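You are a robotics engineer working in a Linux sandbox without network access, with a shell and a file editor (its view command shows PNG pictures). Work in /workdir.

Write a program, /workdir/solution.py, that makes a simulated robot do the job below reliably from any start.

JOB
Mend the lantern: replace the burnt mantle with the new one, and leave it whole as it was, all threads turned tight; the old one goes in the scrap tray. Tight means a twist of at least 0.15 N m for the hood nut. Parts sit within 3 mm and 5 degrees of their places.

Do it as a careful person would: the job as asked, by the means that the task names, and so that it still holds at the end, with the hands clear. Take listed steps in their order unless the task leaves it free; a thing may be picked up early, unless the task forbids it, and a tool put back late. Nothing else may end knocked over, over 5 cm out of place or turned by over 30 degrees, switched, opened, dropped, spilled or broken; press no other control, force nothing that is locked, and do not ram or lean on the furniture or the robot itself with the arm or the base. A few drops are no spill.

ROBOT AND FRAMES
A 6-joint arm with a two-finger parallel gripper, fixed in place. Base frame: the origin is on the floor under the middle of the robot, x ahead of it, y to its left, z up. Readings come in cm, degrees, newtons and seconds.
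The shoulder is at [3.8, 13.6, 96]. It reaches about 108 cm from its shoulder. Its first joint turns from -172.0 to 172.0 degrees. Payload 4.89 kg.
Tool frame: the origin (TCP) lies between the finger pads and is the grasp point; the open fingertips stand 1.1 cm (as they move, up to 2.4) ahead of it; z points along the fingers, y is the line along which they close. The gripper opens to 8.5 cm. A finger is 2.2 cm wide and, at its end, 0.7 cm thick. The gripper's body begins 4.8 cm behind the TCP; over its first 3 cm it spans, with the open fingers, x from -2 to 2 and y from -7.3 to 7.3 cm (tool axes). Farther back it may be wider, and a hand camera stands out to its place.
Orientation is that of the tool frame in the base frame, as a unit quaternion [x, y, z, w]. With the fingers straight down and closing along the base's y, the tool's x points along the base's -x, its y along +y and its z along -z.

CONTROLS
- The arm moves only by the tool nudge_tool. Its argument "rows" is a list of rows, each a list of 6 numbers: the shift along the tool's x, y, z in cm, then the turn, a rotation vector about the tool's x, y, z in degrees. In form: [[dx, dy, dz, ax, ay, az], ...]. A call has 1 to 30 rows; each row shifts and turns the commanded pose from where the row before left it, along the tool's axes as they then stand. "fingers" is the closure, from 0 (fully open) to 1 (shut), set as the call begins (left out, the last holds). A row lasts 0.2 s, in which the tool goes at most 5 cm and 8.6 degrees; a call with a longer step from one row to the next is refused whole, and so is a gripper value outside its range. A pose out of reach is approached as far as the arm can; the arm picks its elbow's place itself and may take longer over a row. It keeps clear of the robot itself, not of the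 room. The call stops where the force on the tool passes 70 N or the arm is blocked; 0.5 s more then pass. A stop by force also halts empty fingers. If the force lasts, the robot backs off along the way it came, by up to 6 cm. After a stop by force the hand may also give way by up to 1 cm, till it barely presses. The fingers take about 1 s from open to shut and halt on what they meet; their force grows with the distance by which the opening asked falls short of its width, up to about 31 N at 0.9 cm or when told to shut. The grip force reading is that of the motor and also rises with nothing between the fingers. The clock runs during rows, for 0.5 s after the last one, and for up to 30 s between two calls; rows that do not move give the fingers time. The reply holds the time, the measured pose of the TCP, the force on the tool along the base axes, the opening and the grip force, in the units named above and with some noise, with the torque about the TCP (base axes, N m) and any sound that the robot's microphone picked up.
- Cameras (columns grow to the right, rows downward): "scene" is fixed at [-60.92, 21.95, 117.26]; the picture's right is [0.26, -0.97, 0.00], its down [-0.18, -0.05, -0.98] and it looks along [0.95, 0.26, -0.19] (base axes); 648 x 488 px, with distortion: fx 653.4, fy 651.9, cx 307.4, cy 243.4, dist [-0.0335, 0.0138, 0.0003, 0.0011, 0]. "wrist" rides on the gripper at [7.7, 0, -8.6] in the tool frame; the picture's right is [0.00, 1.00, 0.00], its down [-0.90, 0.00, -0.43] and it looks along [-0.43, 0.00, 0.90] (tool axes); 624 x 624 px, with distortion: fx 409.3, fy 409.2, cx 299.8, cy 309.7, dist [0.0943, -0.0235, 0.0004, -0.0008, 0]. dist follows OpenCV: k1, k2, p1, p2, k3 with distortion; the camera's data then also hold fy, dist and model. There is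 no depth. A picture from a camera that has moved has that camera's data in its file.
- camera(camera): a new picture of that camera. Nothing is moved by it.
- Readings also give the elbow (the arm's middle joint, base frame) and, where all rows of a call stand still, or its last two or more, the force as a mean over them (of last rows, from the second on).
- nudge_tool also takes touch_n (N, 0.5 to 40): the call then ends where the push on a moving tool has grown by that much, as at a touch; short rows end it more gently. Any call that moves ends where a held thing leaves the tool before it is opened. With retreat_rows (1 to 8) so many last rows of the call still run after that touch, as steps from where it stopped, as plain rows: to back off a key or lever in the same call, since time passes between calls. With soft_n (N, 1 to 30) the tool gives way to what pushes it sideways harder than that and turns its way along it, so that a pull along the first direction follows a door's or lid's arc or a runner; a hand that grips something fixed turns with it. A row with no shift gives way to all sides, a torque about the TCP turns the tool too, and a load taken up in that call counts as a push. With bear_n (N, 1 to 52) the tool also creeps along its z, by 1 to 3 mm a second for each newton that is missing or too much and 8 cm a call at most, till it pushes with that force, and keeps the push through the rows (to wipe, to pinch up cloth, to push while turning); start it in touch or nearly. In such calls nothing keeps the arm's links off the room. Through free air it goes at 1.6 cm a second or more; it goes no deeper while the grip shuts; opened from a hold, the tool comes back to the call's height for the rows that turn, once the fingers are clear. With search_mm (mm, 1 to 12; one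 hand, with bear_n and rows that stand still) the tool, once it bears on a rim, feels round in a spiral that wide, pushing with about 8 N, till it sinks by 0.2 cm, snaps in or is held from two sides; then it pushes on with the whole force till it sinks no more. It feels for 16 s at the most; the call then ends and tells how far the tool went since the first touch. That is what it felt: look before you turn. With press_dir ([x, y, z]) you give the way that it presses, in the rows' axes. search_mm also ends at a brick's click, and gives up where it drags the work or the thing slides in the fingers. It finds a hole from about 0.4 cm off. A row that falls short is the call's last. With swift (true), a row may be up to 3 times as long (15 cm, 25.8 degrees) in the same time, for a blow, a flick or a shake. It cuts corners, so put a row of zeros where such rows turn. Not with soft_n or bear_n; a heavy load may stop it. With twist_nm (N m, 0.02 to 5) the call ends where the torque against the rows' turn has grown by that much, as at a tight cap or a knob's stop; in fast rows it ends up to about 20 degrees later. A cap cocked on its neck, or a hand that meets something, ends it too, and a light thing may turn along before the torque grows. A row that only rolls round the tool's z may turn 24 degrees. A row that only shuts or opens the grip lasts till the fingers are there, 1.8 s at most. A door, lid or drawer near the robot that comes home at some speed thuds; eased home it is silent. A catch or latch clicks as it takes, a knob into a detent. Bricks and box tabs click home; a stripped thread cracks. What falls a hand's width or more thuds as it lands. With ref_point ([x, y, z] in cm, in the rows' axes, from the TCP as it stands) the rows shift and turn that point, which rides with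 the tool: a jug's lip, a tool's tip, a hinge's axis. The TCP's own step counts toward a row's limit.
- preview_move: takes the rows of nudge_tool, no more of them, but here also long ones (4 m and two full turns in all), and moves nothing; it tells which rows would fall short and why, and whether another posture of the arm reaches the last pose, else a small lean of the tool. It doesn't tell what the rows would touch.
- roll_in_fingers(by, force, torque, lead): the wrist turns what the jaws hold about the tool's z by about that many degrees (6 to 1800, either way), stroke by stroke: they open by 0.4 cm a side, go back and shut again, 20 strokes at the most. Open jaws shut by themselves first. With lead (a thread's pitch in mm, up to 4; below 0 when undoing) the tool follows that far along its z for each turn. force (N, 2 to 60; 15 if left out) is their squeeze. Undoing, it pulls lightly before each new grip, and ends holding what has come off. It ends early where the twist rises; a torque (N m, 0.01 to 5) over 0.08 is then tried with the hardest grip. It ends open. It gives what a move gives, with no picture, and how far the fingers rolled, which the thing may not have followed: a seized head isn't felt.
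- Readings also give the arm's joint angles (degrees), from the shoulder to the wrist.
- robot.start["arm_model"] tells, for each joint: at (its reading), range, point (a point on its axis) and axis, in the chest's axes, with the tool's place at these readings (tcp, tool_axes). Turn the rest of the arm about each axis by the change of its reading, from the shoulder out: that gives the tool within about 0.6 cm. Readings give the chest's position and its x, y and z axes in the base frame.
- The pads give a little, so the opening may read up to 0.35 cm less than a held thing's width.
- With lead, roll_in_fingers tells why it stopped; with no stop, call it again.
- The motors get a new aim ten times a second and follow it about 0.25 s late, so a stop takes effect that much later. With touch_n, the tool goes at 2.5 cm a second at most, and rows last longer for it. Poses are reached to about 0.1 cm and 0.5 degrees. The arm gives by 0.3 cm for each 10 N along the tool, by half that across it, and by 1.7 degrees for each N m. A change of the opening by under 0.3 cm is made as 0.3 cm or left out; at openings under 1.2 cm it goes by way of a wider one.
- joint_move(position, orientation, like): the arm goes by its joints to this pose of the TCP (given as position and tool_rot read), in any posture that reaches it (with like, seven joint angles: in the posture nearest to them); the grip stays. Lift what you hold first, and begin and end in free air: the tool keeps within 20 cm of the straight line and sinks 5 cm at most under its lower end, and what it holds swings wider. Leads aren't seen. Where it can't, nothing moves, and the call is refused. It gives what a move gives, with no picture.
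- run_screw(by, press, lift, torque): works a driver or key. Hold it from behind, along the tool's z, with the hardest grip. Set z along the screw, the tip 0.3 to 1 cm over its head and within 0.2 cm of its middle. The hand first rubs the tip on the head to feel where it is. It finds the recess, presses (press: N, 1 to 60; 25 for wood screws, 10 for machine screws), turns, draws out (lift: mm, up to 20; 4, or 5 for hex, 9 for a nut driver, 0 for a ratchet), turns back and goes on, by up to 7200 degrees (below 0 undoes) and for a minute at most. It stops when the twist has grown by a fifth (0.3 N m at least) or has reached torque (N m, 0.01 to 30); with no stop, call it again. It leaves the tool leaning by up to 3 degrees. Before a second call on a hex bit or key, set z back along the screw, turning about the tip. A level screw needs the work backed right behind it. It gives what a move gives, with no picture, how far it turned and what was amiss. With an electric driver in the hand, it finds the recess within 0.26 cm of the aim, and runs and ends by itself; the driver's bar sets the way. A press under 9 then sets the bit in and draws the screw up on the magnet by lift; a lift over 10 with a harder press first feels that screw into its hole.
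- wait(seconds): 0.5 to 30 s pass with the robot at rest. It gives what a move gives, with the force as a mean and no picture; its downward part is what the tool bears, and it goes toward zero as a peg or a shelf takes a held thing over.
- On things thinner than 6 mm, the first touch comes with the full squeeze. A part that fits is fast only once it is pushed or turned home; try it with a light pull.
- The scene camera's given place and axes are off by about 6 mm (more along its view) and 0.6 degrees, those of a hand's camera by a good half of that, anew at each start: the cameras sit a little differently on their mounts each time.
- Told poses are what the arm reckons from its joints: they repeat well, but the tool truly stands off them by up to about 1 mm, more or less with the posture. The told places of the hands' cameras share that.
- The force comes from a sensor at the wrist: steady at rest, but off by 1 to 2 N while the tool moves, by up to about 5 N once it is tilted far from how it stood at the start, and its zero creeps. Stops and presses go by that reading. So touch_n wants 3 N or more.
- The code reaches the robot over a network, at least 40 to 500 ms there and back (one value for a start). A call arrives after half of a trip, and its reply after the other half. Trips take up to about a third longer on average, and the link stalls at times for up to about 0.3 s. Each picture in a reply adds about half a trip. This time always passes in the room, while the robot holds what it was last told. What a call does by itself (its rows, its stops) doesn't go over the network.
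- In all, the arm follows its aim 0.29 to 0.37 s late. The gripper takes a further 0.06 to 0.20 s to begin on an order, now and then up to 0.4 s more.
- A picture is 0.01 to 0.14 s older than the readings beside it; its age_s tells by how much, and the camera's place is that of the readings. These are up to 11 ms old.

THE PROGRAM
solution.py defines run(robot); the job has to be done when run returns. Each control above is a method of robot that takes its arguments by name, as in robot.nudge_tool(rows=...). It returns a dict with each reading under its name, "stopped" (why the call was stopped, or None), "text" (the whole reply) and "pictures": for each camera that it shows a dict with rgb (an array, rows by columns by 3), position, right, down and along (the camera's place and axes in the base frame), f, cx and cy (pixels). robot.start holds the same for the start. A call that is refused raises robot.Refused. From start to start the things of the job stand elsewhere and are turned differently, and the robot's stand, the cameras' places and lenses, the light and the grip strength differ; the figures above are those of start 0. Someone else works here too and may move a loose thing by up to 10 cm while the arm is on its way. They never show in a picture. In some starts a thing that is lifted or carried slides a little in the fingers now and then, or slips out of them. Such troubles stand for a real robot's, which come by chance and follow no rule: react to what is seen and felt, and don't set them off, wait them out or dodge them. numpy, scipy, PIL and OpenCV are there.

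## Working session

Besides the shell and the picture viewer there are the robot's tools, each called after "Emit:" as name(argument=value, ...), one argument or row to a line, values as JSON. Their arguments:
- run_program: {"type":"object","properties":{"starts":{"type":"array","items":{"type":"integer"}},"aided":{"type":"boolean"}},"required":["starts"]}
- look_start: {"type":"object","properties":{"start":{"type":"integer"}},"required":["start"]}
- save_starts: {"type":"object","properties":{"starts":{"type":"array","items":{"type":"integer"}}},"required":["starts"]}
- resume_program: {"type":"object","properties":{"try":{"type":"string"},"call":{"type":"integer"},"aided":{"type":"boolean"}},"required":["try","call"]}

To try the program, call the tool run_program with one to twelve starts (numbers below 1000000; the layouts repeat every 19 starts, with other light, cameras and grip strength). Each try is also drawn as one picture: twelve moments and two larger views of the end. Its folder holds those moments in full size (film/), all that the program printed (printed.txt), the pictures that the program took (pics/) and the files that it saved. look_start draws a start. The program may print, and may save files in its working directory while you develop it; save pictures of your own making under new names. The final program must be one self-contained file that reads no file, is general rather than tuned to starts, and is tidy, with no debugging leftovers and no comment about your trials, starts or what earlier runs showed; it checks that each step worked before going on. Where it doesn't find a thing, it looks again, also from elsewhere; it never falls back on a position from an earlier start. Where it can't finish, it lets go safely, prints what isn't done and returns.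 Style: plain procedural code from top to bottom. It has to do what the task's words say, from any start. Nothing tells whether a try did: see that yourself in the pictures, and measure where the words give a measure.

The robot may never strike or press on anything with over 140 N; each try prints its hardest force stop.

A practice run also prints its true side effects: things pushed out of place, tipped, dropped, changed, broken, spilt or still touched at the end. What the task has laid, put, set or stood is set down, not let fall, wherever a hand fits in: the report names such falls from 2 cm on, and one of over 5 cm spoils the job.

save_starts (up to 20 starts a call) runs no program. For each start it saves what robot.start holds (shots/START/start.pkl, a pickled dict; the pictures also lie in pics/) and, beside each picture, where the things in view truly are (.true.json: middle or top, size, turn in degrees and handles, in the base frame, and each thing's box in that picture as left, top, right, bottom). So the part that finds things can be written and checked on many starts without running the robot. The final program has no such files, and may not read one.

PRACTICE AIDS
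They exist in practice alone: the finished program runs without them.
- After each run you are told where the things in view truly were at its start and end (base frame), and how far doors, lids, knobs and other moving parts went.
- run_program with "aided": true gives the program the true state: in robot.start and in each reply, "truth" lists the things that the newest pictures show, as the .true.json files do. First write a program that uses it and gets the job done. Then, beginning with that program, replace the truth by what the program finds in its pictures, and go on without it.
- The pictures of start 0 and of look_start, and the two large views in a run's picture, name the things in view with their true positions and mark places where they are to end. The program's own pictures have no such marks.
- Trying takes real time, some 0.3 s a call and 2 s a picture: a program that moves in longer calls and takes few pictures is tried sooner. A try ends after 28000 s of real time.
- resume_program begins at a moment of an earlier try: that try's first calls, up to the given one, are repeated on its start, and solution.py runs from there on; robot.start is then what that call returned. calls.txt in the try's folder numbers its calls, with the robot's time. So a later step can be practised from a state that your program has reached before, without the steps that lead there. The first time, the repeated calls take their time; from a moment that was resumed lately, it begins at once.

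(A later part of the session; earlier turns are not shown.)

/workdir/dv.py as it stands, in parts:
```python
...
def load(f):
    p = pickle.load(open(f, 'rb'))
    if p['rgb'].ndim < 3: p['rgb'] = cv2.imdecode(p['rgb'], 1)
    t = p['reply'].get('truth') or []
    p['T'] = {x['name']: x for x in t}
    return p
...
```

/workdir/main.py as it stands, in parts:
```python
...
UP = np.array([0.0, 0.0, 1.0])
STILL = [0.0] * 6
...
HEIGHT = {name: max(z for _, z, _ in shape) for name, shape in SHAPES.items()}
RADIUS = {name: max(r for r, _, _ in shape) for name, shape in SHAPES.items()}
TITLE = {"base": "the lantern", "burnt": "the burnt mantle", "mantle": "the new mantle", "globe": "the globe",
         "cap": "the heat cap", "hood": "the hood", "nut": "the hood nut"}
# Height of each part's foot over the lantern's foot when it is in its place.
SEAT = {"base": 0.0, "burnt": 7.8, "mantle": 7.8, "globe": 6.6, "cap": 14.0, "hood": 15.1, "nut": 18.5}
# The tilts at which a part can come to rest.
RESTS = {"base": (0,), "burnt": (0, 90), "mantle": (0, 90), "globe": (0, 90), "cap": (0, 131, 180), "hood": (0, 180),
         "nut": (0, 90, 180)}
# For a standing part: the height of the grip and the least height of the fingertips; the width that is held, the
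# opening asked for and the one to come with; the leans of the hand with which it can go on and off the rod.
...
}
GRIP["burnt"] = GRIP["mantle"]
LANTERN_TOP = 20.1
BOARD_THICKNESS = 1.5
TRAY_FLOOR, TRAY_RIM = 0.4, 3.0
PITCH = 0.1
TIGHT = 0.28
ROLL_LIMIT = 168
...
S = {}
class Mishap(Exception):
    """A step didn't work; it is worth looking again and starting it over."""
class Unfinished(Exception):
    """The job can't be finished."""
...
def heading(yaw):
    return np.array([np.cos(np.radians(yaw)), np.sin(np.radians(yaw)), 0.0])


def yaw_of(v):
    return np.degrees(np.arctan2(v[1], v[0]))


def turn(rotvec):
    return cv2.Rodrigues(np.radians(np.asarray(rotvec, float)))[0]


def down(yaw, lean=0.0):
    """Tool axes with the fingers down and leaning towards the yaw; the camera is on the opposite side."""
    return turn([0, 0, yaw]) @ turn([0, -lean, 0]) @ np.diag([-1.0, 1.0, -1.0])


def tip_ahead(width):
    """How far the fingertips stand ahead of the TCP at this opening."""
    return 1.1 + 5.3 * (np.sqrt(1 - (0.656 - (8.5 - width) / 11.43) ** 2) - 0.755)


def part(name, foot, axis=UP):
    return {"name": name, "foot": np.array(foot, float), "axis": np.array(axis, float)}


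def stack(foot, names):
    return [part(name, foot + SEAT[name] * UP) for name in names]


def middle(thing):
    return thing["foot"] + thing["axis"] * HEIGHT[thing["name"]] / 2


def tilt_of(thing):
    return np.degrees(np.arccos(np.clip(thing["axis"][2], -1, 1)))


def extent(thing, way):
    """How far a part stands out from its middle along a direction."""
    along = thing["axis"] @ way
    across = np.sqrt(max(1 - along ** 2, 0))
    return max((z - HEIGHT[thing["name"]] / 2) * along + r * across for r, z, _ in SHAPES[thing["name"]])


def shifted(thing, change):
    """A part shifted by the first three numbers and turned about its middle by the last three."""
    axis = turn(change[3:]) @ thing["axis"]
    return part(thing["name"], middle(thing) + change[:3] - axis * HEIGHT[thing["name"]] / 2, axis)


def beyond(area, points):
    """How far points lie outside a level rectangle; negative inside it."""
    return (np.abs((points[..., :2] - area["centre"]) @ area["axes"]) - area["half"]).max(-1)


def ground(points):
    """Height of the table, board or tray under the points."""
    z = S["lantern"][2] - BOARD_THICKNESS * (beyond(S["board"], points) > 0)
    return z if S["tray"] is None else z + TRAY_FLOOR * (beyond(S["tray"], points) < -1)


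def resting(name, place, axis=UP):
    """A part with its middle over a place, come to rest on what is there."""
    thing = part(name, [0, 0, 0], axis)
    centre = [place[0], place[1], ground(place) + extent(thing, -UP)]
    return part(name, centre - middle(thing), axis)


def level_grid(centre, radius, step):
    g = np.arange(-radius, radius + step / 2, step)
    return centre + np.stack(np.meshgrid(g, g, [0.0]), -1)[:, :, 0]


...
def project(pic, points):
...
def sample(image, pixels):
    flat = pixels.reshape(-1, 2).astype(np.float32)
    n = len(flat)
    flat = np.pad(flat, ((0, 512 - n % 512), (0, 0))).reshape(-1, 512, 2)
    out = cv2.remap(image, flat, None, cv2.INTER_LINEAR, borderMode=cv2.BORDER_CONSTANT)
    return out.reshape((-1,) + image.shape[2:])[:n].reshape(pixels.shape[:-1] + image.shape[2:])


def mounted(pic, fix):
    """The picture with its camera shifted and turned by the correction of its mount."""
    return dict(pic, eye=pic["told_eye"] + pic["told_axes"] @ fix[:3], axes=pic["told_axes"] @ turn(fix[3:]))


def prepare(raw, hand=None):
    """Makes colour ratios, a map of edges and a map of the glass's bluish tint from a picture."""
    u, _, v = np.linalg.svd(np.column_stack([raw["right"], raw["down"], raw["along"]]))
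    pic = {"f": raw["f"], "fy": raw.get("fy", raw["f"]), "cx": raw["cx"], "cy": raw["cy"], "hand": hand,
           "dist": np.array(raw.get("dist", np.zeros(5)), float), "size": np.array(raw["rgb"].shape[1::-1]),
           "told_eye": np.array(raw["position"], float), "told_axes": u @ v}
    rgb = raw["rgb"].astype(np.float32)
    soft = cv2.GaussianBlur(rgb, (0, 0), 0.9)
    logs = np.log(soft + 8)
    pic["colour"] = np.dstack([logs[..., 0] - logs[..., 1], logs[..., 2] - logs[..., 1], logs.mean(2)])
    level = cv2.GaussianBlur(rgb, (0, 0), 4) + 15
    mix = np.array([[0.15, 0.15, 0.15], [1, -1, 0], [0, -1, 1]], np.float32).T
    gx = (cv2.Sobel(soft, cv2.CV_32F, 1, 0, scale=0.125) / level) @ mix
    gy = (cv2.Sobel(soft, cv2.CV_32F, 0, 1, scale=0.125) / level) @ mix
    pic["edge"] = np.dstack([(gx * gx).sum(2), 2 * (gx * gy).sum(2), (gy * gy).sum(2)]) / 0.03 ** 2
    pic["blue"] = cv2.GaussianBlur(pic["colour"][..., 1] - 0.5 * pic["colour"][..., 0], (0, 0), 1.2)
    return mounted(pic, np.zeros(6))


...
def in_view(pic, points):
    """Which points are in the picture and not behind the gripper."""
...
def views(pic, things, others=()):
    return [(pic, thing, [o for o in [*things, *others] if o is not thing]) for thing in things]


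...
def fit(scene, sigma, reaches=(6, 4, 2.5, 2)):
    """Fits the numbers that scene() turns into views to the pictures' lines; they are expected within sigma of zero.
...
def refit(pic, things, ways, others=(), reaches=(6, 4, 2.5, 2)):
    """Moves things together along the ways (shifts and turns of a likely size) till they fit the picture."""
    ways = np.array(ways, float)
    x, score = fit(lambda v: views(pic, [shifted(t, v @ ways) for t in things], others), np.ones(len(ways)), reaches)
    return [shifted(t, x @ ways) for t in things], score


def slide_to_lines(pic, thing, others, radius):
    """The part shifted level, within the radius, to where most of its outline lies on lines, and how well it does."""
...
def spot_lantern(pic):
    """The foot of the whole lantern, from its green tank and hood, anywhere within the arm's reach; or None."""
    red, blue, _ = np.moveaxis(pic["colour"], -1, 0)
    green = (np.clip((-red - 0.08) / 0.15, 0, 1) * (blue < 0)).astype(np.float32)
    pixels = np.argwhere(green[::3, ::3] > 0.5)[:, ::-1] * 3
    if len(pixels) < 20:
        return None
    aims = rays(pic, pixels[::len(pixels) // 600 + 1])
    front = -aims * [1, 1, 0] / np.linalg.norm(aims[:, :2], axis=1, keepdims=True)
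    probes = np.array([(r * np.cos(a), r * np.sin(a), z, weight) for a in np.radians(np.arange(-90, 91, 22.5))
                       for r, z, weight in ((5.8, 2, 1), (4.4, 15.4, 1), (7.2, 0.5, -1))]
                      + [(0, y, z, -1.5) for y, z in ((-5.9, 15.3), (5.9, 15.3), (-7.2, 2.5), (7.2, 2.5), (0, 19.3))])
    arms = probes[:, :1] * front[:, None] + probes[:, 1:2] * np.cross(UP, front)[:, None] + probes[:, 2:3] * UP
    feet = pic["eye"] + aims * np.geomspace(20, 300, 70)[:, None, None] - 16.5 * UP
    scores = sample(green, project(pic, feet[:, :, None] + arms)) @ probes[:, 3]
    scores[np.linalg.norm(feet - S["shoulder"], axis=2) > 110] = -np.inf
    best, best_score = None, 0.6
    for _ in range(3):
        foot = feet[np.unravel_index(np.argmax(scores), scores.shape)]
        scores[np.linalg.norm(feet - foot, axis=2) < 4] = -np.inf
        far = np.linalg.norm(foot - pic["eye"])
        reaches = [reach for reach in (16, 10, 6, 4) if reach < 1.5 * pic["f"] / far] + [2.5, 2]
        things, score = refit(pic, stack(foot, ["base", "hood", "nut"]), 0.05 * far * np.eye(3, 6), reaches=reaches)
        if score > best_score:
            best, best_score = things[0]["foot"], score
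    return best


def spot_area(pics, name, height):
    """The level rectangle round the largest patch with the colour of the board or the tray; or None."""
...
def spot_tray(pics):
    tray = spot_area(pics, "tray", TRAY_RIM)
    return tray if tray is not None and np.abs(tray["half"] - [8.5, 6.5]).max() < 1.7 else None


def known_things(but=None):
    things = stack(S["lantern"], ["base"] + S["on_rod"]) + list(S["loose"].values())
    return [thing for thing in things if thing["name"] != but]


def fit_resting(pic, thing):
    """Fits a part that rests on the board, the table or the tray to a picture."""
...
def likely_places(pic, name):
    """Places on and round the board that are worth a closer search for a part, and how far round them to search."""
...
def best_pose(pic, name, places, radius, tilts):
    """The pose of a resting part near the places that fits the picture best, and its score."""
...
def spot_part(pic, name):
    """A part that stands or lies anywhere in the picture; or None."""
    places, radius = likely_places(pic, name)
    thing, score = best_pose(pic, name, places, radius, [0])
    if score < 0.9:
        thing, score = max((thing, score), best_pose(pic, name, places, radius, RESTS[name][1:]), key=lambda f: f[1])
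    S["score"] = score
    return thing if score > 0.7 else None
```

```bash
cd /workdir && python3 - <<'EOF'
s=open('main.py').read()
s=s.replace('''    pic["blue"] = cv2.GaussianBlur(pic["colour"][..., 1] - 0.5 * pic["colour"][..., 0], (0, 0), 1.2)\n''','')
s=s.replace("Makes colour ratios, a map of edges and a map of the glass's bluish tint from a picture.","Makes maps of the colour ratios and of the edges from a picture.")
old=s[s.index('# For a standing part: the height of the grip'):s.index('GRIP["burnt"]')]
s=s.replace(old,'''# For a standing part: the height of the grip and the least height of the fingertips over its foot, the width there,
# whether it bears the hardest grip, and the leans of the hand with which it can go on and off the rod.
GRIP = {
    "nut": {"at": 0.8, "floor": 0.24, "width": 2.25, "hard": True, "leans": (0,)},
    "hood": {"at": 2.6, "floor": 2.1, "width": 4.0, "hard": True, "leans": (0, 15, 30)},
    "cap": {"at": 1.6, "floor": 1.24, "width": 2.7, "hard": True, "leans": (0, 15, 30)},
    "globe": {"at": 7.7, "floor": 0.2, "width": 5.8, "hard": False, "leans": (0, 15, 30)},
    "mantle": {"at": 2.35, "floor": 0.2, "width": 2.9, "hard": False, "leans": (33,)},
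}
''')
s=s.replace('''def stack(foot, names):
    return [part(name, foot + SEAT[name] * UP) for name in names]
''','''def stack(foot, heights):
    """The lantern's base at this foot, and parts on its rod at these heights."""
    return [part("base", foot)] + [part(name, foot + height * UP) for name, height in heights.items()]
''')
s=s.replace('stack(foot, ["base", "hood", "nut"])','stack(foot, OUTSIDE)')
s=s.replace('# The tilts at which','OUTSIDE = {name: SEAT[name] for name in ("hood", "nut")}\n# The tilts at which')
s=s.replace('SEAT = {"base": 0.0, ','SEAT = {')
s=s.replace('''    things = stack(S["lantern"], ["base"] + S["on_rod"]) + list(S["loose"].values())
''','''    things = stack(S["lantern"], S["on_rod"]) + list(S["loose"].values())
''')
s=s.replace('''    S["score"] = score\n''','')
s+='''

# ---------------------------------------------------------------- moving

def tool_now():
    """The measured place and axes of the tool."""
    return np.array(S["reply"]["position"], float), Rot.from_quat(S["reply"]["tool_rot"]).as_matrix()


def wrist_angle():
    return S["reply"]["joint angles"][-1]


def yaw_and_lean():
    """The commanded yaw and lean; the yaw is counted as the wrist has wound, so it may pass 180 degrees."""
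    wound = S["reply"]["joint angles"][0] - wrist_angle()
    yaw = wound + (yaw_of(S["R"][:, 1]) - 90 - wound + 180) % 360 - 180
    return yaw, np.degrees(np.arctan2(S["R"][:, 2] @ heading(yaw), -S["R"][2, 2]))


def nudge(rows, **options):
    """Runs rows, keeps track of the commanded pose, and notices when a held part is gone."""
    S["reply"] = reply = S["robot"].nudge_tool(rows=np.array(rows, float).tolist(), **options)
    for row in rows:
        S["p"], S["R"] = S["p"] + S["R"] @ row[:3], S["R"] @ turn(row[3:])
    if reply["stopped"] or "out of reach" in reply["text"]:
        S["p"], S["R"] = tool_now()
    if S["held"] and reply["gripper_width"] < S["held"]["width"] - 0.36:
        S["held"] = None
        raise Mishap("it slipped out of the fingers")
    return reply


def move(p, yaw=None, lean=None, step=4.0, **options):
    """Goes straight to a pose; tells whether it was stopped on the way."""
    yaw0, lean0 = yaw_and_lean()
    swing = np.array([0 if yaw is None else yaw - yaw0, 0 if lean is None else lean - lean0])
    shift = np.array(p, float) - S["p"]
    n = int(max(np.linalg.norm(shift) / step, np.linalg.norm(swing) / 7)) + 1
    axes = [S["R"]] + [down(*([yaw0, lean0] + swing * (i + 1) / n)) for i in range(n)]
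    rows = [np.r_[a.T @ shift / n, Rot.from_matrix(a.T @ b).as_rotvec(degrees=True)] for a, b in zip(axes, axes[1:])]
    for i in range(0, n, 30):
        if nudge(rows[i:i + 30], **options)["stopped"]:
            return True
    return False


def go(p, yaw=None, lean=None, step=4.0):
    """Goes to a pose through free air."""
    if move(p, yaw, lean, step) and move(p, yaw, lean, 0.5, touch_n=6):
        raise Mishap("the hand was stopped on its way")


def feel(rise, step, touch=4):
    """Goes straight up or down, slowly, till it touches something; tells whether it did."""
    return move(S["p"] + rise * UP, step=step, touch_n=touch)


def settle():
    """Takes out what is left between the commanded and the measured pose."""
    p, R = S["p"], S["R"]
    for _ in range(3):
        now_p, now_R = tool_now()
        twist = Rot.from_matrix(now_R.T @ R).as_rotvec(degrees=True)
        if np.linalg.norm((p - now_p)[:2]) < 0.05 and abs((p - now_p)[2]) < 0.1 and np.linalg.norm(twist) < 0.4:
            return
        nudge([0.8 * np.r_[np.clip(R.T @ (p - now_p), -1, 1), np.clip(twist, -3, 3)]])
        S["p"], S["R"] = p, R


def jaws(width):
    return nudge([STILL], fingers=float(np.clip(1 - width / 8.5, 0, 1)))["gripper_width"]


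def roll(angle, rise=0.0, **options):
    """Rolls about the tool's z, and then rises along it; tells whether it was stopped."""
    n = int(abs(angle) / 23) + 1
    return bool(nudge([[0, 0, 0, 0, 0, angle / n]] * n + [[0, 0, -rise, 0, 0, 0]] * bool(rise), **options)["stopped"])


def held_part(p, R):
    """The held part as it stands with the tool at this pose."""
    return part(S["held"]["name"], p + R @ S["held"]["foot"], R @ S["held"]["axis"])


def take_as_held(thing, width):
    p, R = tool_now()
    S["held"] = {"name": thing["name"], "foot": (thing["foot"] - p) @ R, "axis": thing["axis"] @ R, "width": width}


def hang(p, thing=None):
    """How far the hand, or the part in it, reaches below the TCP."""
    return 2.7 if thing is None else max(2.7, p[2] - middle(thing)[2] + extent(thing, -UP))


def clear_height(p, thing=None):
    """The height of the TCP at which the hand, with this part in it, passes over the lantern."""
    return S["lantern"][2] + (NUT_TOP if "nut" in S["on_rod"] else HEIGHT["base"]) + 1.3 + hang(p, thing)


def rise_clear(*poses):
    """Goes straight up till the hand passes over everything, also when turned to these axes; gives that height."""
    z = max(clear_height(S["p"], S["held"] and held_part(S["p"], R)) for R in (S["R"], *poses))
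    if S["p"][2] < z - 0.05:
        go([*S["p"][:2], z], step=2.0)
    return z


def travel(p, yaw, lean):
    """Goes up, and across to over a place."""
    z = rise_clear(down(yaw, lean))
    go([p[0], p[1], max(z, p[2])], yaw, lean)


# ---------------------------------------------------------------- planning

def arm_at(angles):
    """The points and axes of the joints and the pose of the tool at these joint angles."""
    arm = S["arm"]
    R, t, points, axes = arm["chest axes"], arm["chest"], [], []
    for point, axis, change in zip(arm["point"], arm["axis"], angles - arm["at"]):
        points.append(R @ point + t)
        axes.append(R @ axis)
        step = turn(axes[-1] * change)
        R, t = step @ R, step @ (t - points[-1]) + points[-1]
    return np.array(points), np.array(axes), R @ arm["tcp"] + t, R @ arm["tool_axes"].T


def posture(p, yaw, lean):
    """The joints' points with the tool at this pose; None if the arm can't take it with ease."""
    arm, R = S["arm"], down(yaw, lean)
    angles = arm["at"].copy()
    angles[0] += yaw_of(p - S["shoulder"]) - yaw_of(arm_at(angles)[2] - S["shoulder"])
    angles[-1] = angles[0] - yaw
    for _ in range(30):
        points, axes, tcp, tool = arm_at(angles)
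        miss = np.r_[p - tcp, 30 * cv2.Rodrigues(R @ tool.T)[0].ravel()]
        if np.linalg.norm(miss) < 0.05:
            free = (angles > arm["range"][:, 0] + 8) & (angles < arm["range"][:, 1] - 8)
            return points if free[np.ptp(arm["range"], axis=1) > 0].all() and 20 < angles[-2] < 160 else None
        jacobian = np.hstack([np.cross(axes, tcp - points), 30 * axes]).T
        change = np.degrees(jacobian.T @ np.linalg.solve(jacobian @ jacobian.T + 0.5 * np.eye(6), miss))
        angles += change / max(1, np.abs(change).max() / 20)
    return None


def obstacles(but=()):
    """Upright cylinders (x, y, radius, top) round all that stands on the table."""
    x, y, z = S["lantern"]
    out = list(S["blocked"])
    if "base" not in but:
        out += [(x, y, radius, z + top) for radius, top in ((6.4, 3.6), (5.4, 4.6), (3.7, 7.4), (0.5, NUT_TOP))]
        out += [(x, y, RADIUS[name], z + height + HEIGHT[name]) for name, height in S["on_rod"].items()]
    for name, thing in S["loose"].items():
        if name not in but:
            radius = max(extent(thing, heading(yaw)) for yaw in range(0, 360, 30))
            out.append((*middle(thing)[:2], radius, middle(thing)[2] + extent(thing, UP)))
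    if "tray" not in but:
        tray = S["tray"]
        out += [(*(tray["centre"] + tray["axes"] @ (tray["half"] - 3.2) * 0 + tray["axes"] @ ((tray["half"] - 3.2) * corner)), 3.5, z + TRAY_RIM)
                for corner in [(u, v) for u in (-1, -0.33, 0.33, 1) for v in (-1, 0, 1)]]
    return np.array(out + [(0, 0, 0, -100)])


def room_for(thing, p, yaw, lean, width):
    """The least gap round the hand and wrist when they come down to a part; -inf where the arm can't go."""
    joints = posture(p, yaw, lean)
    if joints is None or posture([p[0], p[1], clear_height(p, thing)], yaw, lean) is None:
        return -np.inf
    h, tip = min(width + SPARE, 8.5) / 2, tip_ahead(width)
    fingers = [(x, side * y, z, r) for side in (-1, 1) for x, y, z, r in (
        (-0.6, h + 0.35, tip - 0.5, 0.5), (0.6, h + 0.35, tip - 0.5, 0.5), (0, h + 0.4, tip - 2.2, 1.1),
        (0, h + 1.2, tip - 4.2, 1.4), (0, 0.35 * h + 3.9, -6.2, 2.0))]
    balls = np.array(fingers + [(0, 0, -7, 2.5), (0, 0, -11, 4.2), (0, 0, -16, 4.5), (8.3, 0, -10, 3.2)])
    centres = np.vstack([p + balls[:, :3] @ down(yaw, lean).T, joints[-3:], joints[-3:].mean(0)])
    radii = np.r_[balls[:, 3], [6.0] * 4]
    but = [thing["name"]] + ["base"] * (np.linalg.norm((thing["foot"] - S["lantern"])[:2]) < 1)
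    others = obstacles(but + ["tray"] * (beyond(S["tray"], middle(thing)) < 0))
    aside = np.linalg.norm(centres[:, None, :2] - others[:, :2], axis=2) - others[:, 2]
    gaps = np.hypot(np.maximum(aside, 0), np.maximum(centres[:, 2:] - others[:, 3], 0)).min(1) - radii
    heights = centres[:, 2] - S["lantern"][2]
    # What stands behind the board or beside it isn't surveyed, so the hand goes there only if it has to.
    along, back = ((centres[:, :2] - S["board"]["centre"]) @ S["board"]["axes"]).T
    unknown = np.minimum(S["board"]["half"][0] + 5 - np.abs(along), S["board"]["half"][1] + 2 + 0.25 * heights - back)
    unknown = (unknown - radii).min()
    return min(gaps.min(), (heights - radii)[len(fingers):].min(), max(unknown, 0.3 + 0.03 * unknown))


def grip_place(thing, yaw, lean, width):
    """Where the TCP has to be to grip a part, with the fingertips clear of what is under them."""
    grip = GRIP[thing["name"]]
    if tilt_of(thing) < 10:
        pad, floor = thing["foot"] + grip["at"] * UP, thing["foot"][2] + grip["floor"]
    else:
        pad, floor = middle(thing), ground(middle(thing)) + 0.2
    pad[2] = max(pad[2], floor + PAD * np.cos(np.radians(lean)) + 1.1 * abs(np.sin(np.radians(lean))))
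    return pad - (tip_ahead(width) - PAD) * down(yaw, lean)[:, 2]


def easy_yaws(first=None, every=15):
    """Yaws of the hand at these intervals, those that face away from the shoulder first."""
    first = S["yaw"] if first is None else first
    yaws = first + np.arange(-360, 361, every)
    return sorted(yaws[np.abs(yaws - S["yaw"]) < 170], key=lambda yaw: abs(yaw - S["yaw"]))


def holds_on(thing, leans):
    """The ways (yaw, lean, width) to grip a part, the easiest first."""
    name, tilt = thing["name"], tilt_of(thing)
    width = GRIP[name]["width"] if tilt < 10 or name != "cap" else 2 * RADIUS[name]
    if not 10 < tilt < 170:
        return [(yaw, lean, width) for lean in leans for yaw in easy_yaws()]
    holds = [(yaw, lean, width) for lean in leans for yaw in easy_yaws(yaw_of(thing["axis"]), 180)]
    if name in ("mantle", "burnt"):
        holds += [(yaw, lean, HEIGHT[name]) for lean in leans for yaw in easy_yaws(yaw_of(thing["axis"]) + 90, 180)]
    return holds


def roomiest(holds, things, least):
    """The first hold with ample room at all the things, else the one with most, if that is the least needed."""
    best, most = None, least
    for hold in holds:
        room = min(room_for(thing, grip_place(thing, *hold[:3]), *hold[:3]) for thing in things)
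        if room > 1.0:
            return hold
        if room > most + 0.02:
            best, most = hold, room
    return best


def place_for_held(place, yaw, lean):
    """The held part at rest over a place with the hand turned so, and where the TCP is then."""
    turned = held_part(np.zeros(3), down(yaw, lean))
    thing = resting(turned["name"], place, turned["axis"])
    return thing, thing["foot"] - turned["foot"]


def free_place(yaws, lean):
    """A clear place on the board for the held part, near the lantern, and the first of the yaws that suits it."""
    name = S["held"]["name"]
    cells = level_grid(S["lantern"], 46, 2.0).reshape(-1, 3)
    others = obstacles()
    if "mantle" in S["loose"]:
        lane = middle(S["loose"]["mantle"]) - np.outer([0, 6, 12], heading(S["yaw"]))
        others = np.vstack([others, [(x, y, 3.0, 0) for x, y, _ in lane]])
    gaps = (np.linalg.norm(cells[:, None, :2] - others[:, :2], axis=2) - others[:, 2]).min(1) - RADIUS[name]
    edge = -beyond(S["board"], cells) - RADIUS[name]
    far = np.linalg.norm((cells - S["shoulder"])[:, :2], axis=1)
    score = (np.minimum(np.minimum(gaps, edge + 1), 5.5) - 0.05 * np.linalg.norm(cells - S["lantern"], axis=1)
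             - 0.3 * np.maximum(far - 80, 0))
    for i in np.argsort(-score)[:150]:
        for yaw in yaws:
            thing, p = place_for_held(cells[i], yaw, lean)
            if min(gaps[i], edge[i]) > 1.5 and room_for(thing, p, yaw, lean, S["held"]["width"]) > 1.5:
                return cells[i], yaw
    raise Unfinished(f"there is no free place for {TITLE[name]}")


# ---------------------------------------------------------------- looking

def look():
    raw = S["robot"].camera(camera="wrist")["pictures"]["wrist"]
    return mounted(prepare(raw, (*tool_now(), S["reply"]["gripper_width"])), S["fix"])


def look_from_above(place, yaw):
    """A wide view of a place, from as near to it as the arm reaches."""
    p = np.r_[place[:2], S["lantern"][2] + 30] - 6 * heading(yaw)
    for _ in range(20):
        if posture(p, yaw, 0) is None:
            p -= 2 * heading(yaw_of(p - S["shoulder"]))
    travel(p, yaw, 0)
    return look()


def lookouts(first):
    """Wide views of the table: round a place first, then all along the board, facing one way after the other."""
    yield look_from_above(first, S["yaw"])
    board = S["board"]
    places = [board["centre"] + board["axes"][:, 0] * board["half"][0] * k for k in (-0.65, -0.3, 0.05, 0.45)]
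    places.sort(key=lambda place: np.linalg.norm(place - first[:2]))
    for swing in (0, 90, -90):
        for place in places:
            yield look_from_above(place, S["yaw"] + swing)


def measure_lantern(pic):
    """Brings the lantern's place up to date, also if it was moved; tells whether it is in the picture."""
    others = list(S["loose"].values()) + ([held_part(*tool_now())] if S["held"] else [])

    def fitted(foot):
        base, *above = stack(foot, S["on_rod"])
        (base,), score = refit(pic, [base], 0.5 * np.eye(2, 6), above + others)
        return base["foot"], score

    foot, score = fitted(S["lantern"])
    if score < 0.7:
        guesses = [slide_to_lines(pic, part("base", [*place[:2], foot[2]]), others, 5)[0]["foot"]
                   for place in likely_places(pic, "base")[0]]
        foot, score = max([(foot, score)] + [fitted(guess) for guess in guesses], key=lambda found: found[1])
    if score >= 0.6:
        S["lantern"] = foot
    return score >= 0.6


def measure_held(pic):
    """Brings the held part's pose in the fingers up to date: it may have slid down or turned between the pads."""
    p, R = tool_now()
    was, others = held_part(p, R), known_things()
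    shifts = [np.r_[size * way, 0, 0, 0] for size, way in zip((0.3, 0.1, 0.4), R.T)]
    thing, score = None, 0
    for slide in (0 * UP, 0.5 * R[:, 2], -0.6 * UP, R[:, 2], -1.2 * UP, 0.5 * UP):
        if score < 0.7:
            (guess,), guess_score = refit(pic, [shifted(was, np.r_[slide, 0, 0, 0])], shifts, others)
            if guess_score > score + 0.03:
                thing, score = guess, guess_score
    if thing is not None:
        (tilted,), tilted_score = refit(pic, [thing], shifts + [np.r_[0, 0, 0, 6 * R[:, 1]]], others, (8, 5, 3, 2))
        if tilted_score > score + 0.07:
            thing, score = tilted, tilted_score
    if score < 0.5:
        raise Mishap("it isn't seen in the fingers as it should be")
    take_as_held(thing, S["held"]["width"])


def spot_on_rod(pic, name, heights):
    """The one of these heights at which a part is seen on the rod; or None."""
    others = known_things(but=name)
    for height in heights:
        guess = part(name, S["lantern"] + height * UP)
        (thing,), score = refit(pic, [guess], np.diag([0.1, 0.1, 0.4, 0, 0, 0])[:3], others)
        if score > 0.68 and np.linalg.norm((thing["foot"] - guess["foot"])[:2]) < 0.3:
            found = thing["foot"][2] - S["lantern"][2]
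            return SEAT[name] if found < SEAT[name] + 0.3 else found
    return None


def where(name):
    if name in S["on_rod"]:
        return part(name, S["lantern"] + S["on_rod"][name] * UP)
    return S["loose"].get(name)


def forget(name):
    S["on_rod"].pop(name, None)
    S["loose"].pop(name, None)


def measure(name, radius):
    """Measures a part anew from where the hand is; it has to be within the radius of where it was."""
    pic, was = look(), where(name)
    if name in S["on_rod"]:
        seen = measure_lantern(pic)
    else:
        thing, _ = slide_to_lines(pic, was, known_things(but=name), radius)
        S["loose"][name], score = fit_resting(pic, thing)
        seen = score > 0.55
    if not seen or np.linalg.norm(middle(where(name)) - middle(was)) > radius:
        raise Mishap("it isn't where it was")
    return where(name)


def find(name):
    """Searches the rod and the table for a part; a find counts when a second view from nearby bears it out."""
    jaws(8.5)
    last = S["p"]
    for pic in lookouts(S["lantern"]):
        if measure_lantern(pic):
            break
    else:
        raise Unfinished("the lantern isn't to be seen")
    travel(S["lantern"], S["yaw"], 0)
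    pic = look()
    height = spot_on_rod(pic, name, np.arange(SEAT[name], HEIGHT["base"], 0.8)) if measure_lantern(pic) else None
    if height is not None:
        S["on_rod"][name] = height
        return
    for pic in lookouts(last):
        thing = spot_part(pic, name)
        if thing is not None:
            pic = look_from_above(middle(thing), S["yaw"] + 30)
            thing, score = best_pose(pic, name, [middle(thing)], 2.0, RESTS[name])
            if score > 0.7:
                S["loose"][name] = thing
                return
    raise Unfinished(f"{TITLE[name]} isn't to be found")


def find_tray(pics):
    S["tray"] = spot_tray(pics)
    wide = lookouts(S["lantern"])
    while S["tray"] is None:
        pic = next(wide, None)
        if pic is None:
            raise Unfinished("the scrap tray isn't to be found")
        pics = pics[-2:] + [pic]
        S["tray"] = spot_tray(pics)


def find_lantern():
    """Finds the lantern in the scene camera, or else by looking round, and takes a view of it from above."""
    start = S["p"]
    for yaw in (None, 60, 0, -60, 120):
        if yaw is not None:
            go(start, yaw, 25)
        foot = spot_lantern(prepare(S["robot"].camera(camera="scene")["pictures"]["scene"]))
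        if foot is None:
            foot = spot_lantern(look())
        if foot is not None:
            S["yaw"] = yaw_of(foot - S["shoulder"])
            p = foot + 34 * UP - 12 * heading(S["yaw"])
            go([*S["p"][:2], max(S["p"][2], p[2])])
            go(p, S["yaw"], 0)
            pic = look()
            S["lantern"] = spot_lantern(pic)
            if S["lantern"] is not None:
                return pic
    raise Unfinished("the lantern isn't to be found")


def calibrate(pics, height_sigma):
    """Fits the wrist camera's mount and the lantern's foot to views from several sides."""
    def scene(v):
        things = stack(S["lantern"] + v[:3], OUTSIDE)
        return [view for pic in pics for view in views(mounted(pic, S["fix"] + v[3:]), things)]

    x, score = fit(scene, np.array([1, 1, height_sigma, 0.5, 0.5, 0.7, 0.5, 0.5, 0.5]), (14, 10, 6, 4, 2.5, 2))
    if score < 0.7:
        raise Mishap("the views of the lantern don't agree")
    S["lantern"], S["fix"] = S["lantern"] + x[:3], S["fix"] + x[3:]


def touch_nut(doubt):
    """The height of the nut's top, by touch; it is expected within doubt of its place."""
    go(S["lantern"] + (NUT_TOP + tip_ahead(0) + doubt) * UP, S["yaw"], 0)
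    jaws(0)
    touched = feel(-2 * doubt, 0.1)
    top = tool_now()[0][2] - tip_ahead(0)
    go(S["p"] + 2 * UP)
    if not touched:
        raise Mishap("the nut isn't felt")
    return top


def survey():
    """Finds the lantern, sets the camera right on it, and finds the board, the tray and the new mantle."""
    for _ in range(3):
        try:
            jaws(8.5)
            wide, pics = find_lantern(), []
            for swing, height in ((0, 25.5), (-90, 24.5), (0, 23.5), (90, 24.5)):
                go(S["lantern"] + height * UP, S["yaw"] + swing, 0)
                pics.append(look())
            calibrate(pics, 1.0)
            S["lantern"][2] = touch_nut(2.0) - NUT_TOP
            calibrate(pics, 0.001)
            break
        except Mishap as why:
            print(f"Surveying again: {why}.")
            S["fix"] = np.zeros(6)
    else:
        raise Unfinished("the lantern can't be measured")
    pics = [mounted(pic, S["fix"]) for pic in [wide] + pics]
    ring = np.array([S["lantern"] + 11 * heading(yaw) for yaw in range(0, 360, 6)])
    colours = [sample(pic["colour"], project(pic, ring[in_view(pic, ring)])) for pic in pics]
    S["wood"] = np.median(np.vstack(colours), axis=0)
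    S["board"] = spot_area(pics, "board", 0)
    if S["board"] is None:
        raise Unfinished("the board isn't to be seen")
    find_tray(pics)
    mantle = spot_part(pics[0], "mantle")
    if mantle is None:
        find("mantle")
    else:
        S["loose"]["mantle"] = mantle


# ---------------------------------------------------------------- the nut

def stroke_to(limit):
    """The longest roll towards a limit of the wrist that is a whole number of the nut's eight flats."""
    return 45 * np.trunc((limit - wrist_angle()) / 45)


def grip_nut():
    """Shuts the fingers on two flats of the nut."""
    for _ in range(3):
        width = jaws(0)
        if not 1.9 < width < 2.7:
            raise Mishap("the fingers didn't shut on the nut")
        if width < 2.3:
            break
        jaws(NUT_OPEN)
        roll(15 if wrist_angle() < 0 else -15)
    return jaws(0) if width >= 2.3 else width


def unscrew():
    """Undoes the nut stroke by stroke till it follows a light pull; ends holding it."""
    grip_nut()
    for _ in range(16):
        jaws(NUT_OPEN)
        roll(stroke_to(ROLL_LIMIT))
        width = grip_nut()
        stroke = stroke_to(-ROLL_LIMIT)
        roll(stroke, rise=-PITCH * stroke / 360)
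        before = tool_now()[0][2]
        nudge([[0, 0, -0.22, 0, 0, 0]] + [STILL] * 3)
        if tool_now()[0][2] - before > 0.13:
            return width
        nudge([[0, 0, 0.22, 0, 0, 0]])
    raise Unfinished("the hood nut doesn't come off")


def screw_down():
    """Runs the nut down stroke by stroke, tightens it while pressing the lantern down, and checks its height."""
    S["held"] = None
    nudge([[0, 0, 0.06, 0, 0, 0]])
    for _ in range(14):
        stroke = stroke_to(ROLL_LIMIT)
        if roll(stroke, twist_nm=0.09):
            break
        jaws(NUT_OPEN)
        go([*S["lantern"][:2], max(S["p"][2] - PITCH * stroke / 360, S["lantern"][2] + NUT_TOP + 0.95)])
        roll(stroke_to(-ROLL_LIMIT))
        grip_nut()
    else:
        raise Mishap("the thread doesn't take")
    for _ in range(4):
        jaws(NUT_OPEN)
        go([*S["lantern"][:2], S["lantern"][2] + NUT_TOP + 1.1])
        roll(stroke_to(-60))
        grip_nut()
        slack = nudge([[0, 0, 0.1, 0, 0, 0]] * 4 + [STILL] * 2)["wrist_torque"][2]
        twist = 0
        while twist < TIGHT and wrist_angle() < 60:
            roll(3)
            twist = S["reply"]["wrist_torque"][2] - min(max(slack, -0.03), 0.03)
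        if twist >= TIGHT:
            break
    jaws(NUT_OPEN)
    S["on_rod"]["nut"] = SEAT["nut"]
    rise_clear()
    if twist < TIGHT:
        raise Mishap("it doesn't get tight")
    proud = touch_nut(1.0) - S["lantern"][2] - NUT_TOP
    if proud > 0.2:
        raise Mishap(f"it is tight {proud:.1f} cm over its place")
    print(f"The nut is tight with {twist:.2f} N m, {proud:+.2f} cm from its first height.")


# ---------------------------------------------------------------- picking and placing

def pick(name, yaw, lean, width):
    """Grips a part, measuring it on the way down, and lifts it clear."""
    thing, on_rod = where(name), name in S["on_rod"]
    p = grip_place(thing, yaw, lean, width)
    travel([p[0], p[1], 0], yaw, lean)
    jaws(width + SPARE)
    if not on_rod:
        hover = max(middle(thing)[2] + extent(thing, UP) + 2, S["lantern"][2] + 6) + hang(p)
        go([p[0], p[1], hover], step=2.0)
    p = grip_place(measure(name, 2.0), yaw, lean, width)
    go([p[0], p[1], S["p"][2]])
    if feel(p[2] - S["p"][2], 0.5, touch=5):
        raise Mishap("the fingers met something on the way down")
    thing = measure(name, 0.6)
    go(grip_place(thing, yaw, lean, width), step=0.3)
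    settle()
    if name == "nut" and on_rod:
        got = unscrew()
        thing = part(name, tool_now()[0] + thing["foot"] - grip_place(thing, yaw, lean, width))
    else:
        got = jaws(0 if GRIP[name]["hard"] else width - 0.55)
        if not -0.3 < got - width < 0.45:
            raise Mishap("the fingers didn't shut on it")
    across = S["R"][:, 1]
    take_as_held(shifted(thing, np.r_[across * (across @ (tool_now()[0] - middle(thing))), 0, 0, 0]), got)
    forget(name)
    if on_rod and feel(clear_height(S["p"], thing) - S["p"][2], 0.5, touch=8):
        release()
        raise Mishap("it sticks on the rod")
    rise_clear()


def release():
    """Opens the fingers and goes straight up."""
    width, S["held"] = S["held"]["width"], None
    jaws(width + SPARE)


def set_down(place, yaw, lean):
    """Sets the held part down on the board or in the tray by touch, and sees that it is there."""
    thing, p = place_for_held(place, yaw, lean)
    travel([p[0], p[1], 0], yaw, lean)
    go(p + 9.5 * UP, step=2.0)
    if feel(-8.2, 0.5) or not feel(-2.0, 0.12):
        S["blocked"].append((*place[:2], 3.0, S["lantern"][2] + 8))
        raise Mishap("it doesn't come to rest where it should")
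    release()
    go(p + (extent(thing, UP) + 7) * UP, step=1.5)
    name = thing["name"]
    S["loose"][name], score = best_pose(look(), name, [middle(thing)], 2.0, [round(tilt_of(thing) / 90) * 90])
    if score < 0.6:
        raise Mishap("it didn't stay where it was put")


def park(yaws=None, lean=None):
    rise_clear()
    yaw_now, lean_now = yaw_and_lean()
    lean = lean_now if lean is None else lean
    place, yaw = free_place(yaws or [yaw_now] + easy_yaws(), lean)
    set_down(place, yaw, lean)


def put_in_tray():
    name = S["held"]["name"]
    set_down(S["tray"]["centre"], *yaw_and_lean())
    jaws(8.5)
    find_tray([look_from_above(S["tray"]["centre"], S["yaw"])])
    if beyond(S["tray"], middle(S["loose"][name])) > -1.5:
        raise Mishap("it isn't in the tray")


def put_on_rod():
    """Lines the held part up with the rod and lowers it by touch, feeling round a little where it catches."""
    name, (yaw, lean) = S["held"]["name"], yaw_and_lean()
    seat = SEAT[name] + THREAD * (name == "nut")

    def height():
        return held_part(*tool_now())["foot"][2] - S["lantern"][2]

    travel(S["lantern"] - held_part(np.zeros(3), S["R"])["foot"], yaw, lean)
    for aside in FEELERS:
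        pic = look()
        if not measure_lantern(pic):
            raise Mishap("the lantern isn't where it was")
        measure_held(pic)
        thing = held_part(*tool_now())
        tilt = np.degrees(np.arctan2(thing["axis"] @ heading(yaw), thing["axis"][2]))
        if abs(tilt) > 8 or (abs(tilt) > 3 and name == "nut"):
            raise Mishap("it has turned in the fingers")
        if abs(tilt) > 2:
            lean += tilt
        clear = thing["foot"][2] - S["lantern"][2] > HEIGHT["base"] - 0.1
        foot = [*S["lantern"][:2], thing["foot"][2]] + down(yaw) @ [*aside, 0] * (1.0 if clear else 0.5)
        if clear:
            foot[2] = max(foot[2], S["lantern"][2] + HEIGHT["base"] + 0.3)
        go(foot - held_part(np.zeros(3), down(yaw, lean))["foot"], yaw, lean, step=0.5)
        settle()
        touched = False
        for level, step in ((HEIGHT["base"] - HEIGHT[name] - 1.4, 0.15), (seat + 1.0, 0.5), (seat - 0.5, 0.12)):
            level = max(level, seat - 0.5)
            if not touched and height() > level + 0.1:
                touched = feel(level - height(), step, touch=3)
        if not touched:
            raise Mishap("it doesn't come to rest on the lantern")
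        if height() < seat + 0.2:
            break
        go(S["p"] + 0.4 * UP, step=0.2)
    else:
        raise Mishap("it doesn't go onto the rod")
    if name == "nut":
        return screw_down()
    release()
    rise_clear()
    pic = look()
    if not measure_lantern(pic) or spot_on_rod(pic, name, [seat]) != seat:
        raise Mishap("it isn't seen in its place")
    S["on_rod"][name] = seat


def rearrange(name):
    """Stands a part up that lies, or else moves it to where it is easier to get at."""
    thing = where(name)
    tilt, holds = tilt_of(thing), []
    if tilt > 10 and name == "hood":
        raise Unfinished("the hood lies upside down")
    if tilt > 10:
        swing = min(tilt, 90)
        for yaw, _, width in holds_on(thing, [0]):
            ahead = thing["axis"] @ heading(yaw)
            either_way = tilt > 170 or name in ("mantle", "globe")
            if width != HEIGHT[name] and (either_way or ahead < 0):
                holds.append((yaw, 33, width, 33 - swing))
            if width != HEIGHT[name] and (either_way or ahead > 0):
                holds.append((yaw, 33 - swing, width, 33))
    hold = roomiest(holds, [thing], 0.5)
    if hold is not None:
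        pick(name, *hold[:3])
        return park(easy_yaws(), hold[3])
    hold = roomiest(holds_on(thing, ANY_LEAN), [thing], -0.4)
    if hold is None:
        raise Unfinished(f"{TITLE[name]} can't be reached")
    pick(name, *hold)
    park(sorted(easy_yaws(), key=lambda yaw: round(down(yaw, hold[1]) @ S["held"]["axis"] @ heading(S["yaw"]), 2)))


def direct_hold(name, goal):
    """A hold with which a part can go straight from where it is to the goal; or None."""
    thing = where(name)
    if goal == "tray":
        leans = GRIP[name]["leans"] if name in S["on_rod"] else ANY_LEAN
        return roomiest(holds_on(thing, leans), [thing, resting(name, S["tray"]["centre"], thing["axis"])], 0.1)
    if tilt_of(thing) > 10:
        return None
    ends = [thing] + [part(name, S["lantern"] + SEAT[name] * UP)] * (goal == "rod")
    return roomiest(holds_on(thing, GRIP[name]["leans"]), ends, 0.4)


def bring(name, goal):
    """Takes a part from wherever it is to the board, the tray or the rod, and starts over when a step fails."""
    for _ in range(10):
        try:
            if S["held"]:
                park()
            if where(name) is None:
                find(name)
            hold = direct_hold(name, goal)
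            if hold is None and name in S["on_rod"]:
                raise Unfinished(f"{TITLE[name]} can't be reached on the rod")
            if hold is None:
                rearrange(name)
                continue
            pick(name, *hold)
            {"board": park, "tray": put_in_tray, "rod": put_on_rod}[goal]()
            print(f"{S['reply']['clock']:.0f} s: {TITLE[name]} is {'in' if goal == 'tray' else 'on'} the {goal}.")
            return
        except Mishap as why:
            print(f"{S['reply']['clock']:.0f} s: starting over with {TITLE[name]}: {why}.")
            if not S["held"]:
                forget(name)
                nudge([STILL] * 10)
                jaws(max(GRIP[name]["width"] + SPARE, S["reply"]["gripper_width"]))
    raise Unfinished(f"{TITLE[name]} didn't get to the {goal}")


def let_go_and_withdraw():
    """Sets down what is still held, and takes the hand up and back."""
    for _ in range(3):
        try:
            if S["held"]:
                park()
            if S["lantern"] is not None:
                rise_clear()
                go(S["p"] + 6 * UP - 10 * heading(S["yaw"]))
            return
        except (Mishap, Unfinished) as why:
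            print(f"While letting go: {why}.")


def run(robot):
    start = robot.start
    arm = {key: np.array(value, float) for key, value in start["arm_model"].items()}
    arm.update({"chest": np.array(start["chest position"], float), "chest axes": np.array(start["chest axes"], float).T})
    S.update(robot=robot, reply=start, arm=arm, fix=np.zeros(6), held=None, lantern=None, tray=None, loose={}, blocked=[],
             on_rod={name: SEAT[name] for name in ("burnt", "globe", "cap", "hood", "nut")})
    S["p"], S["R"] = tool_now()
    S["shoulder"] = arm_at(arm["at"])[0][0]
    steps = [(name, "board") for name in ("nut", "hood", "cap", "globe")] + [("burnt", "tray")]
    steps += [(name, "rod") for name in ("mantle", "globe", "cap", "hood", "nut")]
    try:
        survey()
        while steps:
            bring(*steps[0])
            steps.pop(0)
        print("The lantern is mended.")
    except (Mishap, Unfinished, robot.Refused) as why:
        print(f"Stopped: {why}. Not done: " + ", ".join(f"{TITLE[name]} to the {goal}" for name, goal in steps) + ".")
    let_go_and_withdraw()
'''
s=s.replace('''(*(tray["centre"] + tray["axes"] @ (tray["half"] - 3.2) * 0 + tray["axes"] @ ((tray["half"] - 3.2) * corner)), 3.5, z + TRAY_RIM)
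                for corner in [(u, v) for u in (-1, -0.33, 0.33, 1) for v in (-1, 0, 1)]]''','''(*(tray["centre"] + tray["axes"] @ ((tray["half"] - 3.2) * (u, v))), 3.5, z + TRAY_RIM)
                for u in (-1, -0.33, 0.33, 1) for v in (-1, 0, 1)]''')
s=s.replace('LANTERN_TOP = 20.1\n','NUT_TOP = SEAT["nut"] + HEIGHT["nut"]\n')
s=s.replace('PITCH = 0.1\n','''PITCH, THREAD = 0.1, 0.6
NUT_OPEN = 3.6
SPARE = 1.5
PAD = 1.15
ANY_LEAN = (0, 15, -15, 30, -30)
FEELERS = [(0, 0), (0, 0), (0.15, 0), (-0.15, 0), (0, 0.15), (0, -0.15), (0.3, 0), (-0.3, 0)]
''')
open('main.py','w').write(s)
EOF
cat > tail.py <<'EOF'


# ======== development logging only
import pickle as _pk, time as _t
_N = {'base':'lantern base','burnt':'burnt mantle','mantle':'new mantle','globe':'glass globe','cap':'heat cap','hood':'lantern hood','nut':'hood nut'}
_D = {"n": 0, "T": {}, "log": open("log.txt", "w")}
def _log(*a):
    print(f"{S['reply']['clock']:6.1f}", *[np.round(x, 2).tolist() if isinstance(x, (np.ndarray, float, np.floating)) else x for x in a], file=_D["log"], flush=True)
def _err(thing):
    t = _D["T"].get(_N[thing["name"]])
    return None if t is None else ("err", np.round(middle(thing) - t["centre"], 2).tolist(), "tilt", round(tilt_of(thing)), t["tilt"])
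def look():
    r = S["robot"].camera(camera="wrist"); raw = r["pictures"]["wrist"]
    t = r.get("truth") or []
    _D["T"] = {x["name"]: x for x in (t["things"] if isinstance(t, dict) else t)}
    _D["n"] += 1
    keep = {k: v for k, v in S.items() if k != "robot" and k != "reply"}
    _pk.dump(dict(raw, rgb=cv2.imencode(".png", raw["rgb"])[1], S=keep, reply={**{k: v for k, v in S["reply"].items() if k != "pictures"}, "truth": list(_D["T"].values())}), open("%03d.pkl" % _D["n"], "wb"))
    _log("look", _D["n"], np.array(S["reply"]["position"]), np.array(yaw_and_lean()).round())
    return mounted(prepare(raw, (*tool_now(), S["reply"]["gripper_width"])), S["fix"])
def _wrap(name, after):
    f = globals()[name]
    def g(*a, **k):
        r = f(*a, **k); after(r, *a, **k); return r
    globals()[name] = g
_wrap("refit", lambda r, pic, things, ways, *a, **k: _log("    refit", things[0]["name"], len(ways), r[1], "moved", middle(r[0][0]) - middle(things[0]), _err(r[0][0])))
_wrap("nudge", lambda r, rows, **k: (r["stopped"] or "heard" in r["text"] or "out of reach" in r["text"]) and _log("  stop", str(r["stopped"])[:60], "THUD" * ("heard" in r["text"]), "REACH" * ("out of reach" in r["text"]), r["position"], r["wrist_force"], r["wrist_torque"][2], r["gripper_width"]))
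_wrap("calibrate", lambda r, *a: _log("calibrate", S["lantern"], S["fix"]))
_wrap("roomiest", lambda r, *a: _log("hold", r and np.array(r)))
_wrap("free_place", lambda r, *a: _log("place", r[0] - S["lantern"], r[1]))
_wrap("take_as_held", lambda r, th, w: _log("  held", th["name"], S["held"]["foot"], S["held"]["axis"], w, _err(th)))
_wrap("grip_nut", lambda r: _log("  nut", r, wrist_angle(), S["reply"]["position"], S["reply"]["wrist_force"]))
_wrap("touch_nut", lambda r, d: _log("touch", r))
_wrap("bring", lambda r, *a: _log("=== done", a))
_run = run
def run(robot):
    try:
        _run(robot)
    finally:
        _D["log"].close()
EOF
cat > t10.py <<'EOF'
from dv2 import *
st=pickle.load(open('shots/3/start.pkl','rb'))
arm = {k: np.array(v, float) for k, v in st["arm_model"].items()}
arm.update({"chest": np.array(st["chest position"], float), "chest axes": np.array(st["chest axes"], float).T})
S['arm']=arm; S['shoulder']=M.arm_at(arm['at'])[0][0]; print(S['shoulder'])
for f in sorted(glob.glob('runs/012_start3/0[0-3]*.pkl'))[::6]:
    r=load(f)['reply']; a=M.arm_at(np.array(r['joint angles'])); print(a[2]-r['position'],r['joint angles'])
for z in (97,100,101,102,103):
    t=time.time(); print(z,[M.posture(np.array([43,78.5,z]),65,l) is not None for l in (0,15,33)],round(time.time()-t,3))
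print([(y,[int(M.posture(np.array([20,65,76.]),y,l) is not None) for l in (-57,0,33)]) for y in range(-105,240,30)])
EOF
python3 t10.py; cat main.py tail.py > solution.py; wc -l main.py
```

```text
[ 5.99 -0.   96.  ]
[-0.01  0.05 -0.02] [53.6, 29.8, 0.0, 61.2, 91.0, 90.1, -16.5]
[ 0.04 -0.03  0.04] [55.9, 59.5, 0.0, 26.0, 85.7, 90.1, -14.6]
[-0.    0.05  0.1 ] [74.3, 56.4, 0.0, 58.2, 114.6, 89.8, 4.3]
[-0.02 -0.05 -0.06] [75.2, 35.5, 0.0, 91.0, 126.5, 89.9, 5.1]
[-0.04  0.04 -0.02] [55.9, 59.6, 0.0, 25.0, 84.6, 89.9, -13.8]
[ 0.01 -0.04  0.04] [55.9, 59.5, 0.0, 23.7, 83.4, 90.0, -14.3]
[ 0.03 -0.01  0.04] [57.2, 52.4, 0.0, 34.2, 86.6, 90.0, -12.5]
97 [True, True, True] 0.003
100 [True, True, True] 0.002
101 [True, True, True] 0.002
102 [False, True, True] 0.002
103 [False, True, True] 0.006
[(-105, [0, 0, 0]), (-75, [1, 1, 1]), (-45, [1, 1, 1]), (-15, [1, 1, 1]), (15, [1, 1, 1]), (45, [1, 1, 1]), (75, [1, 1, 1]), (105, [1, 1, 1]), (135, [1, 1, 1]), (165, [1, 1, 1]), (195, [1, 1, 1]), (225, [1, 1, 1])]
1248 main.py
```

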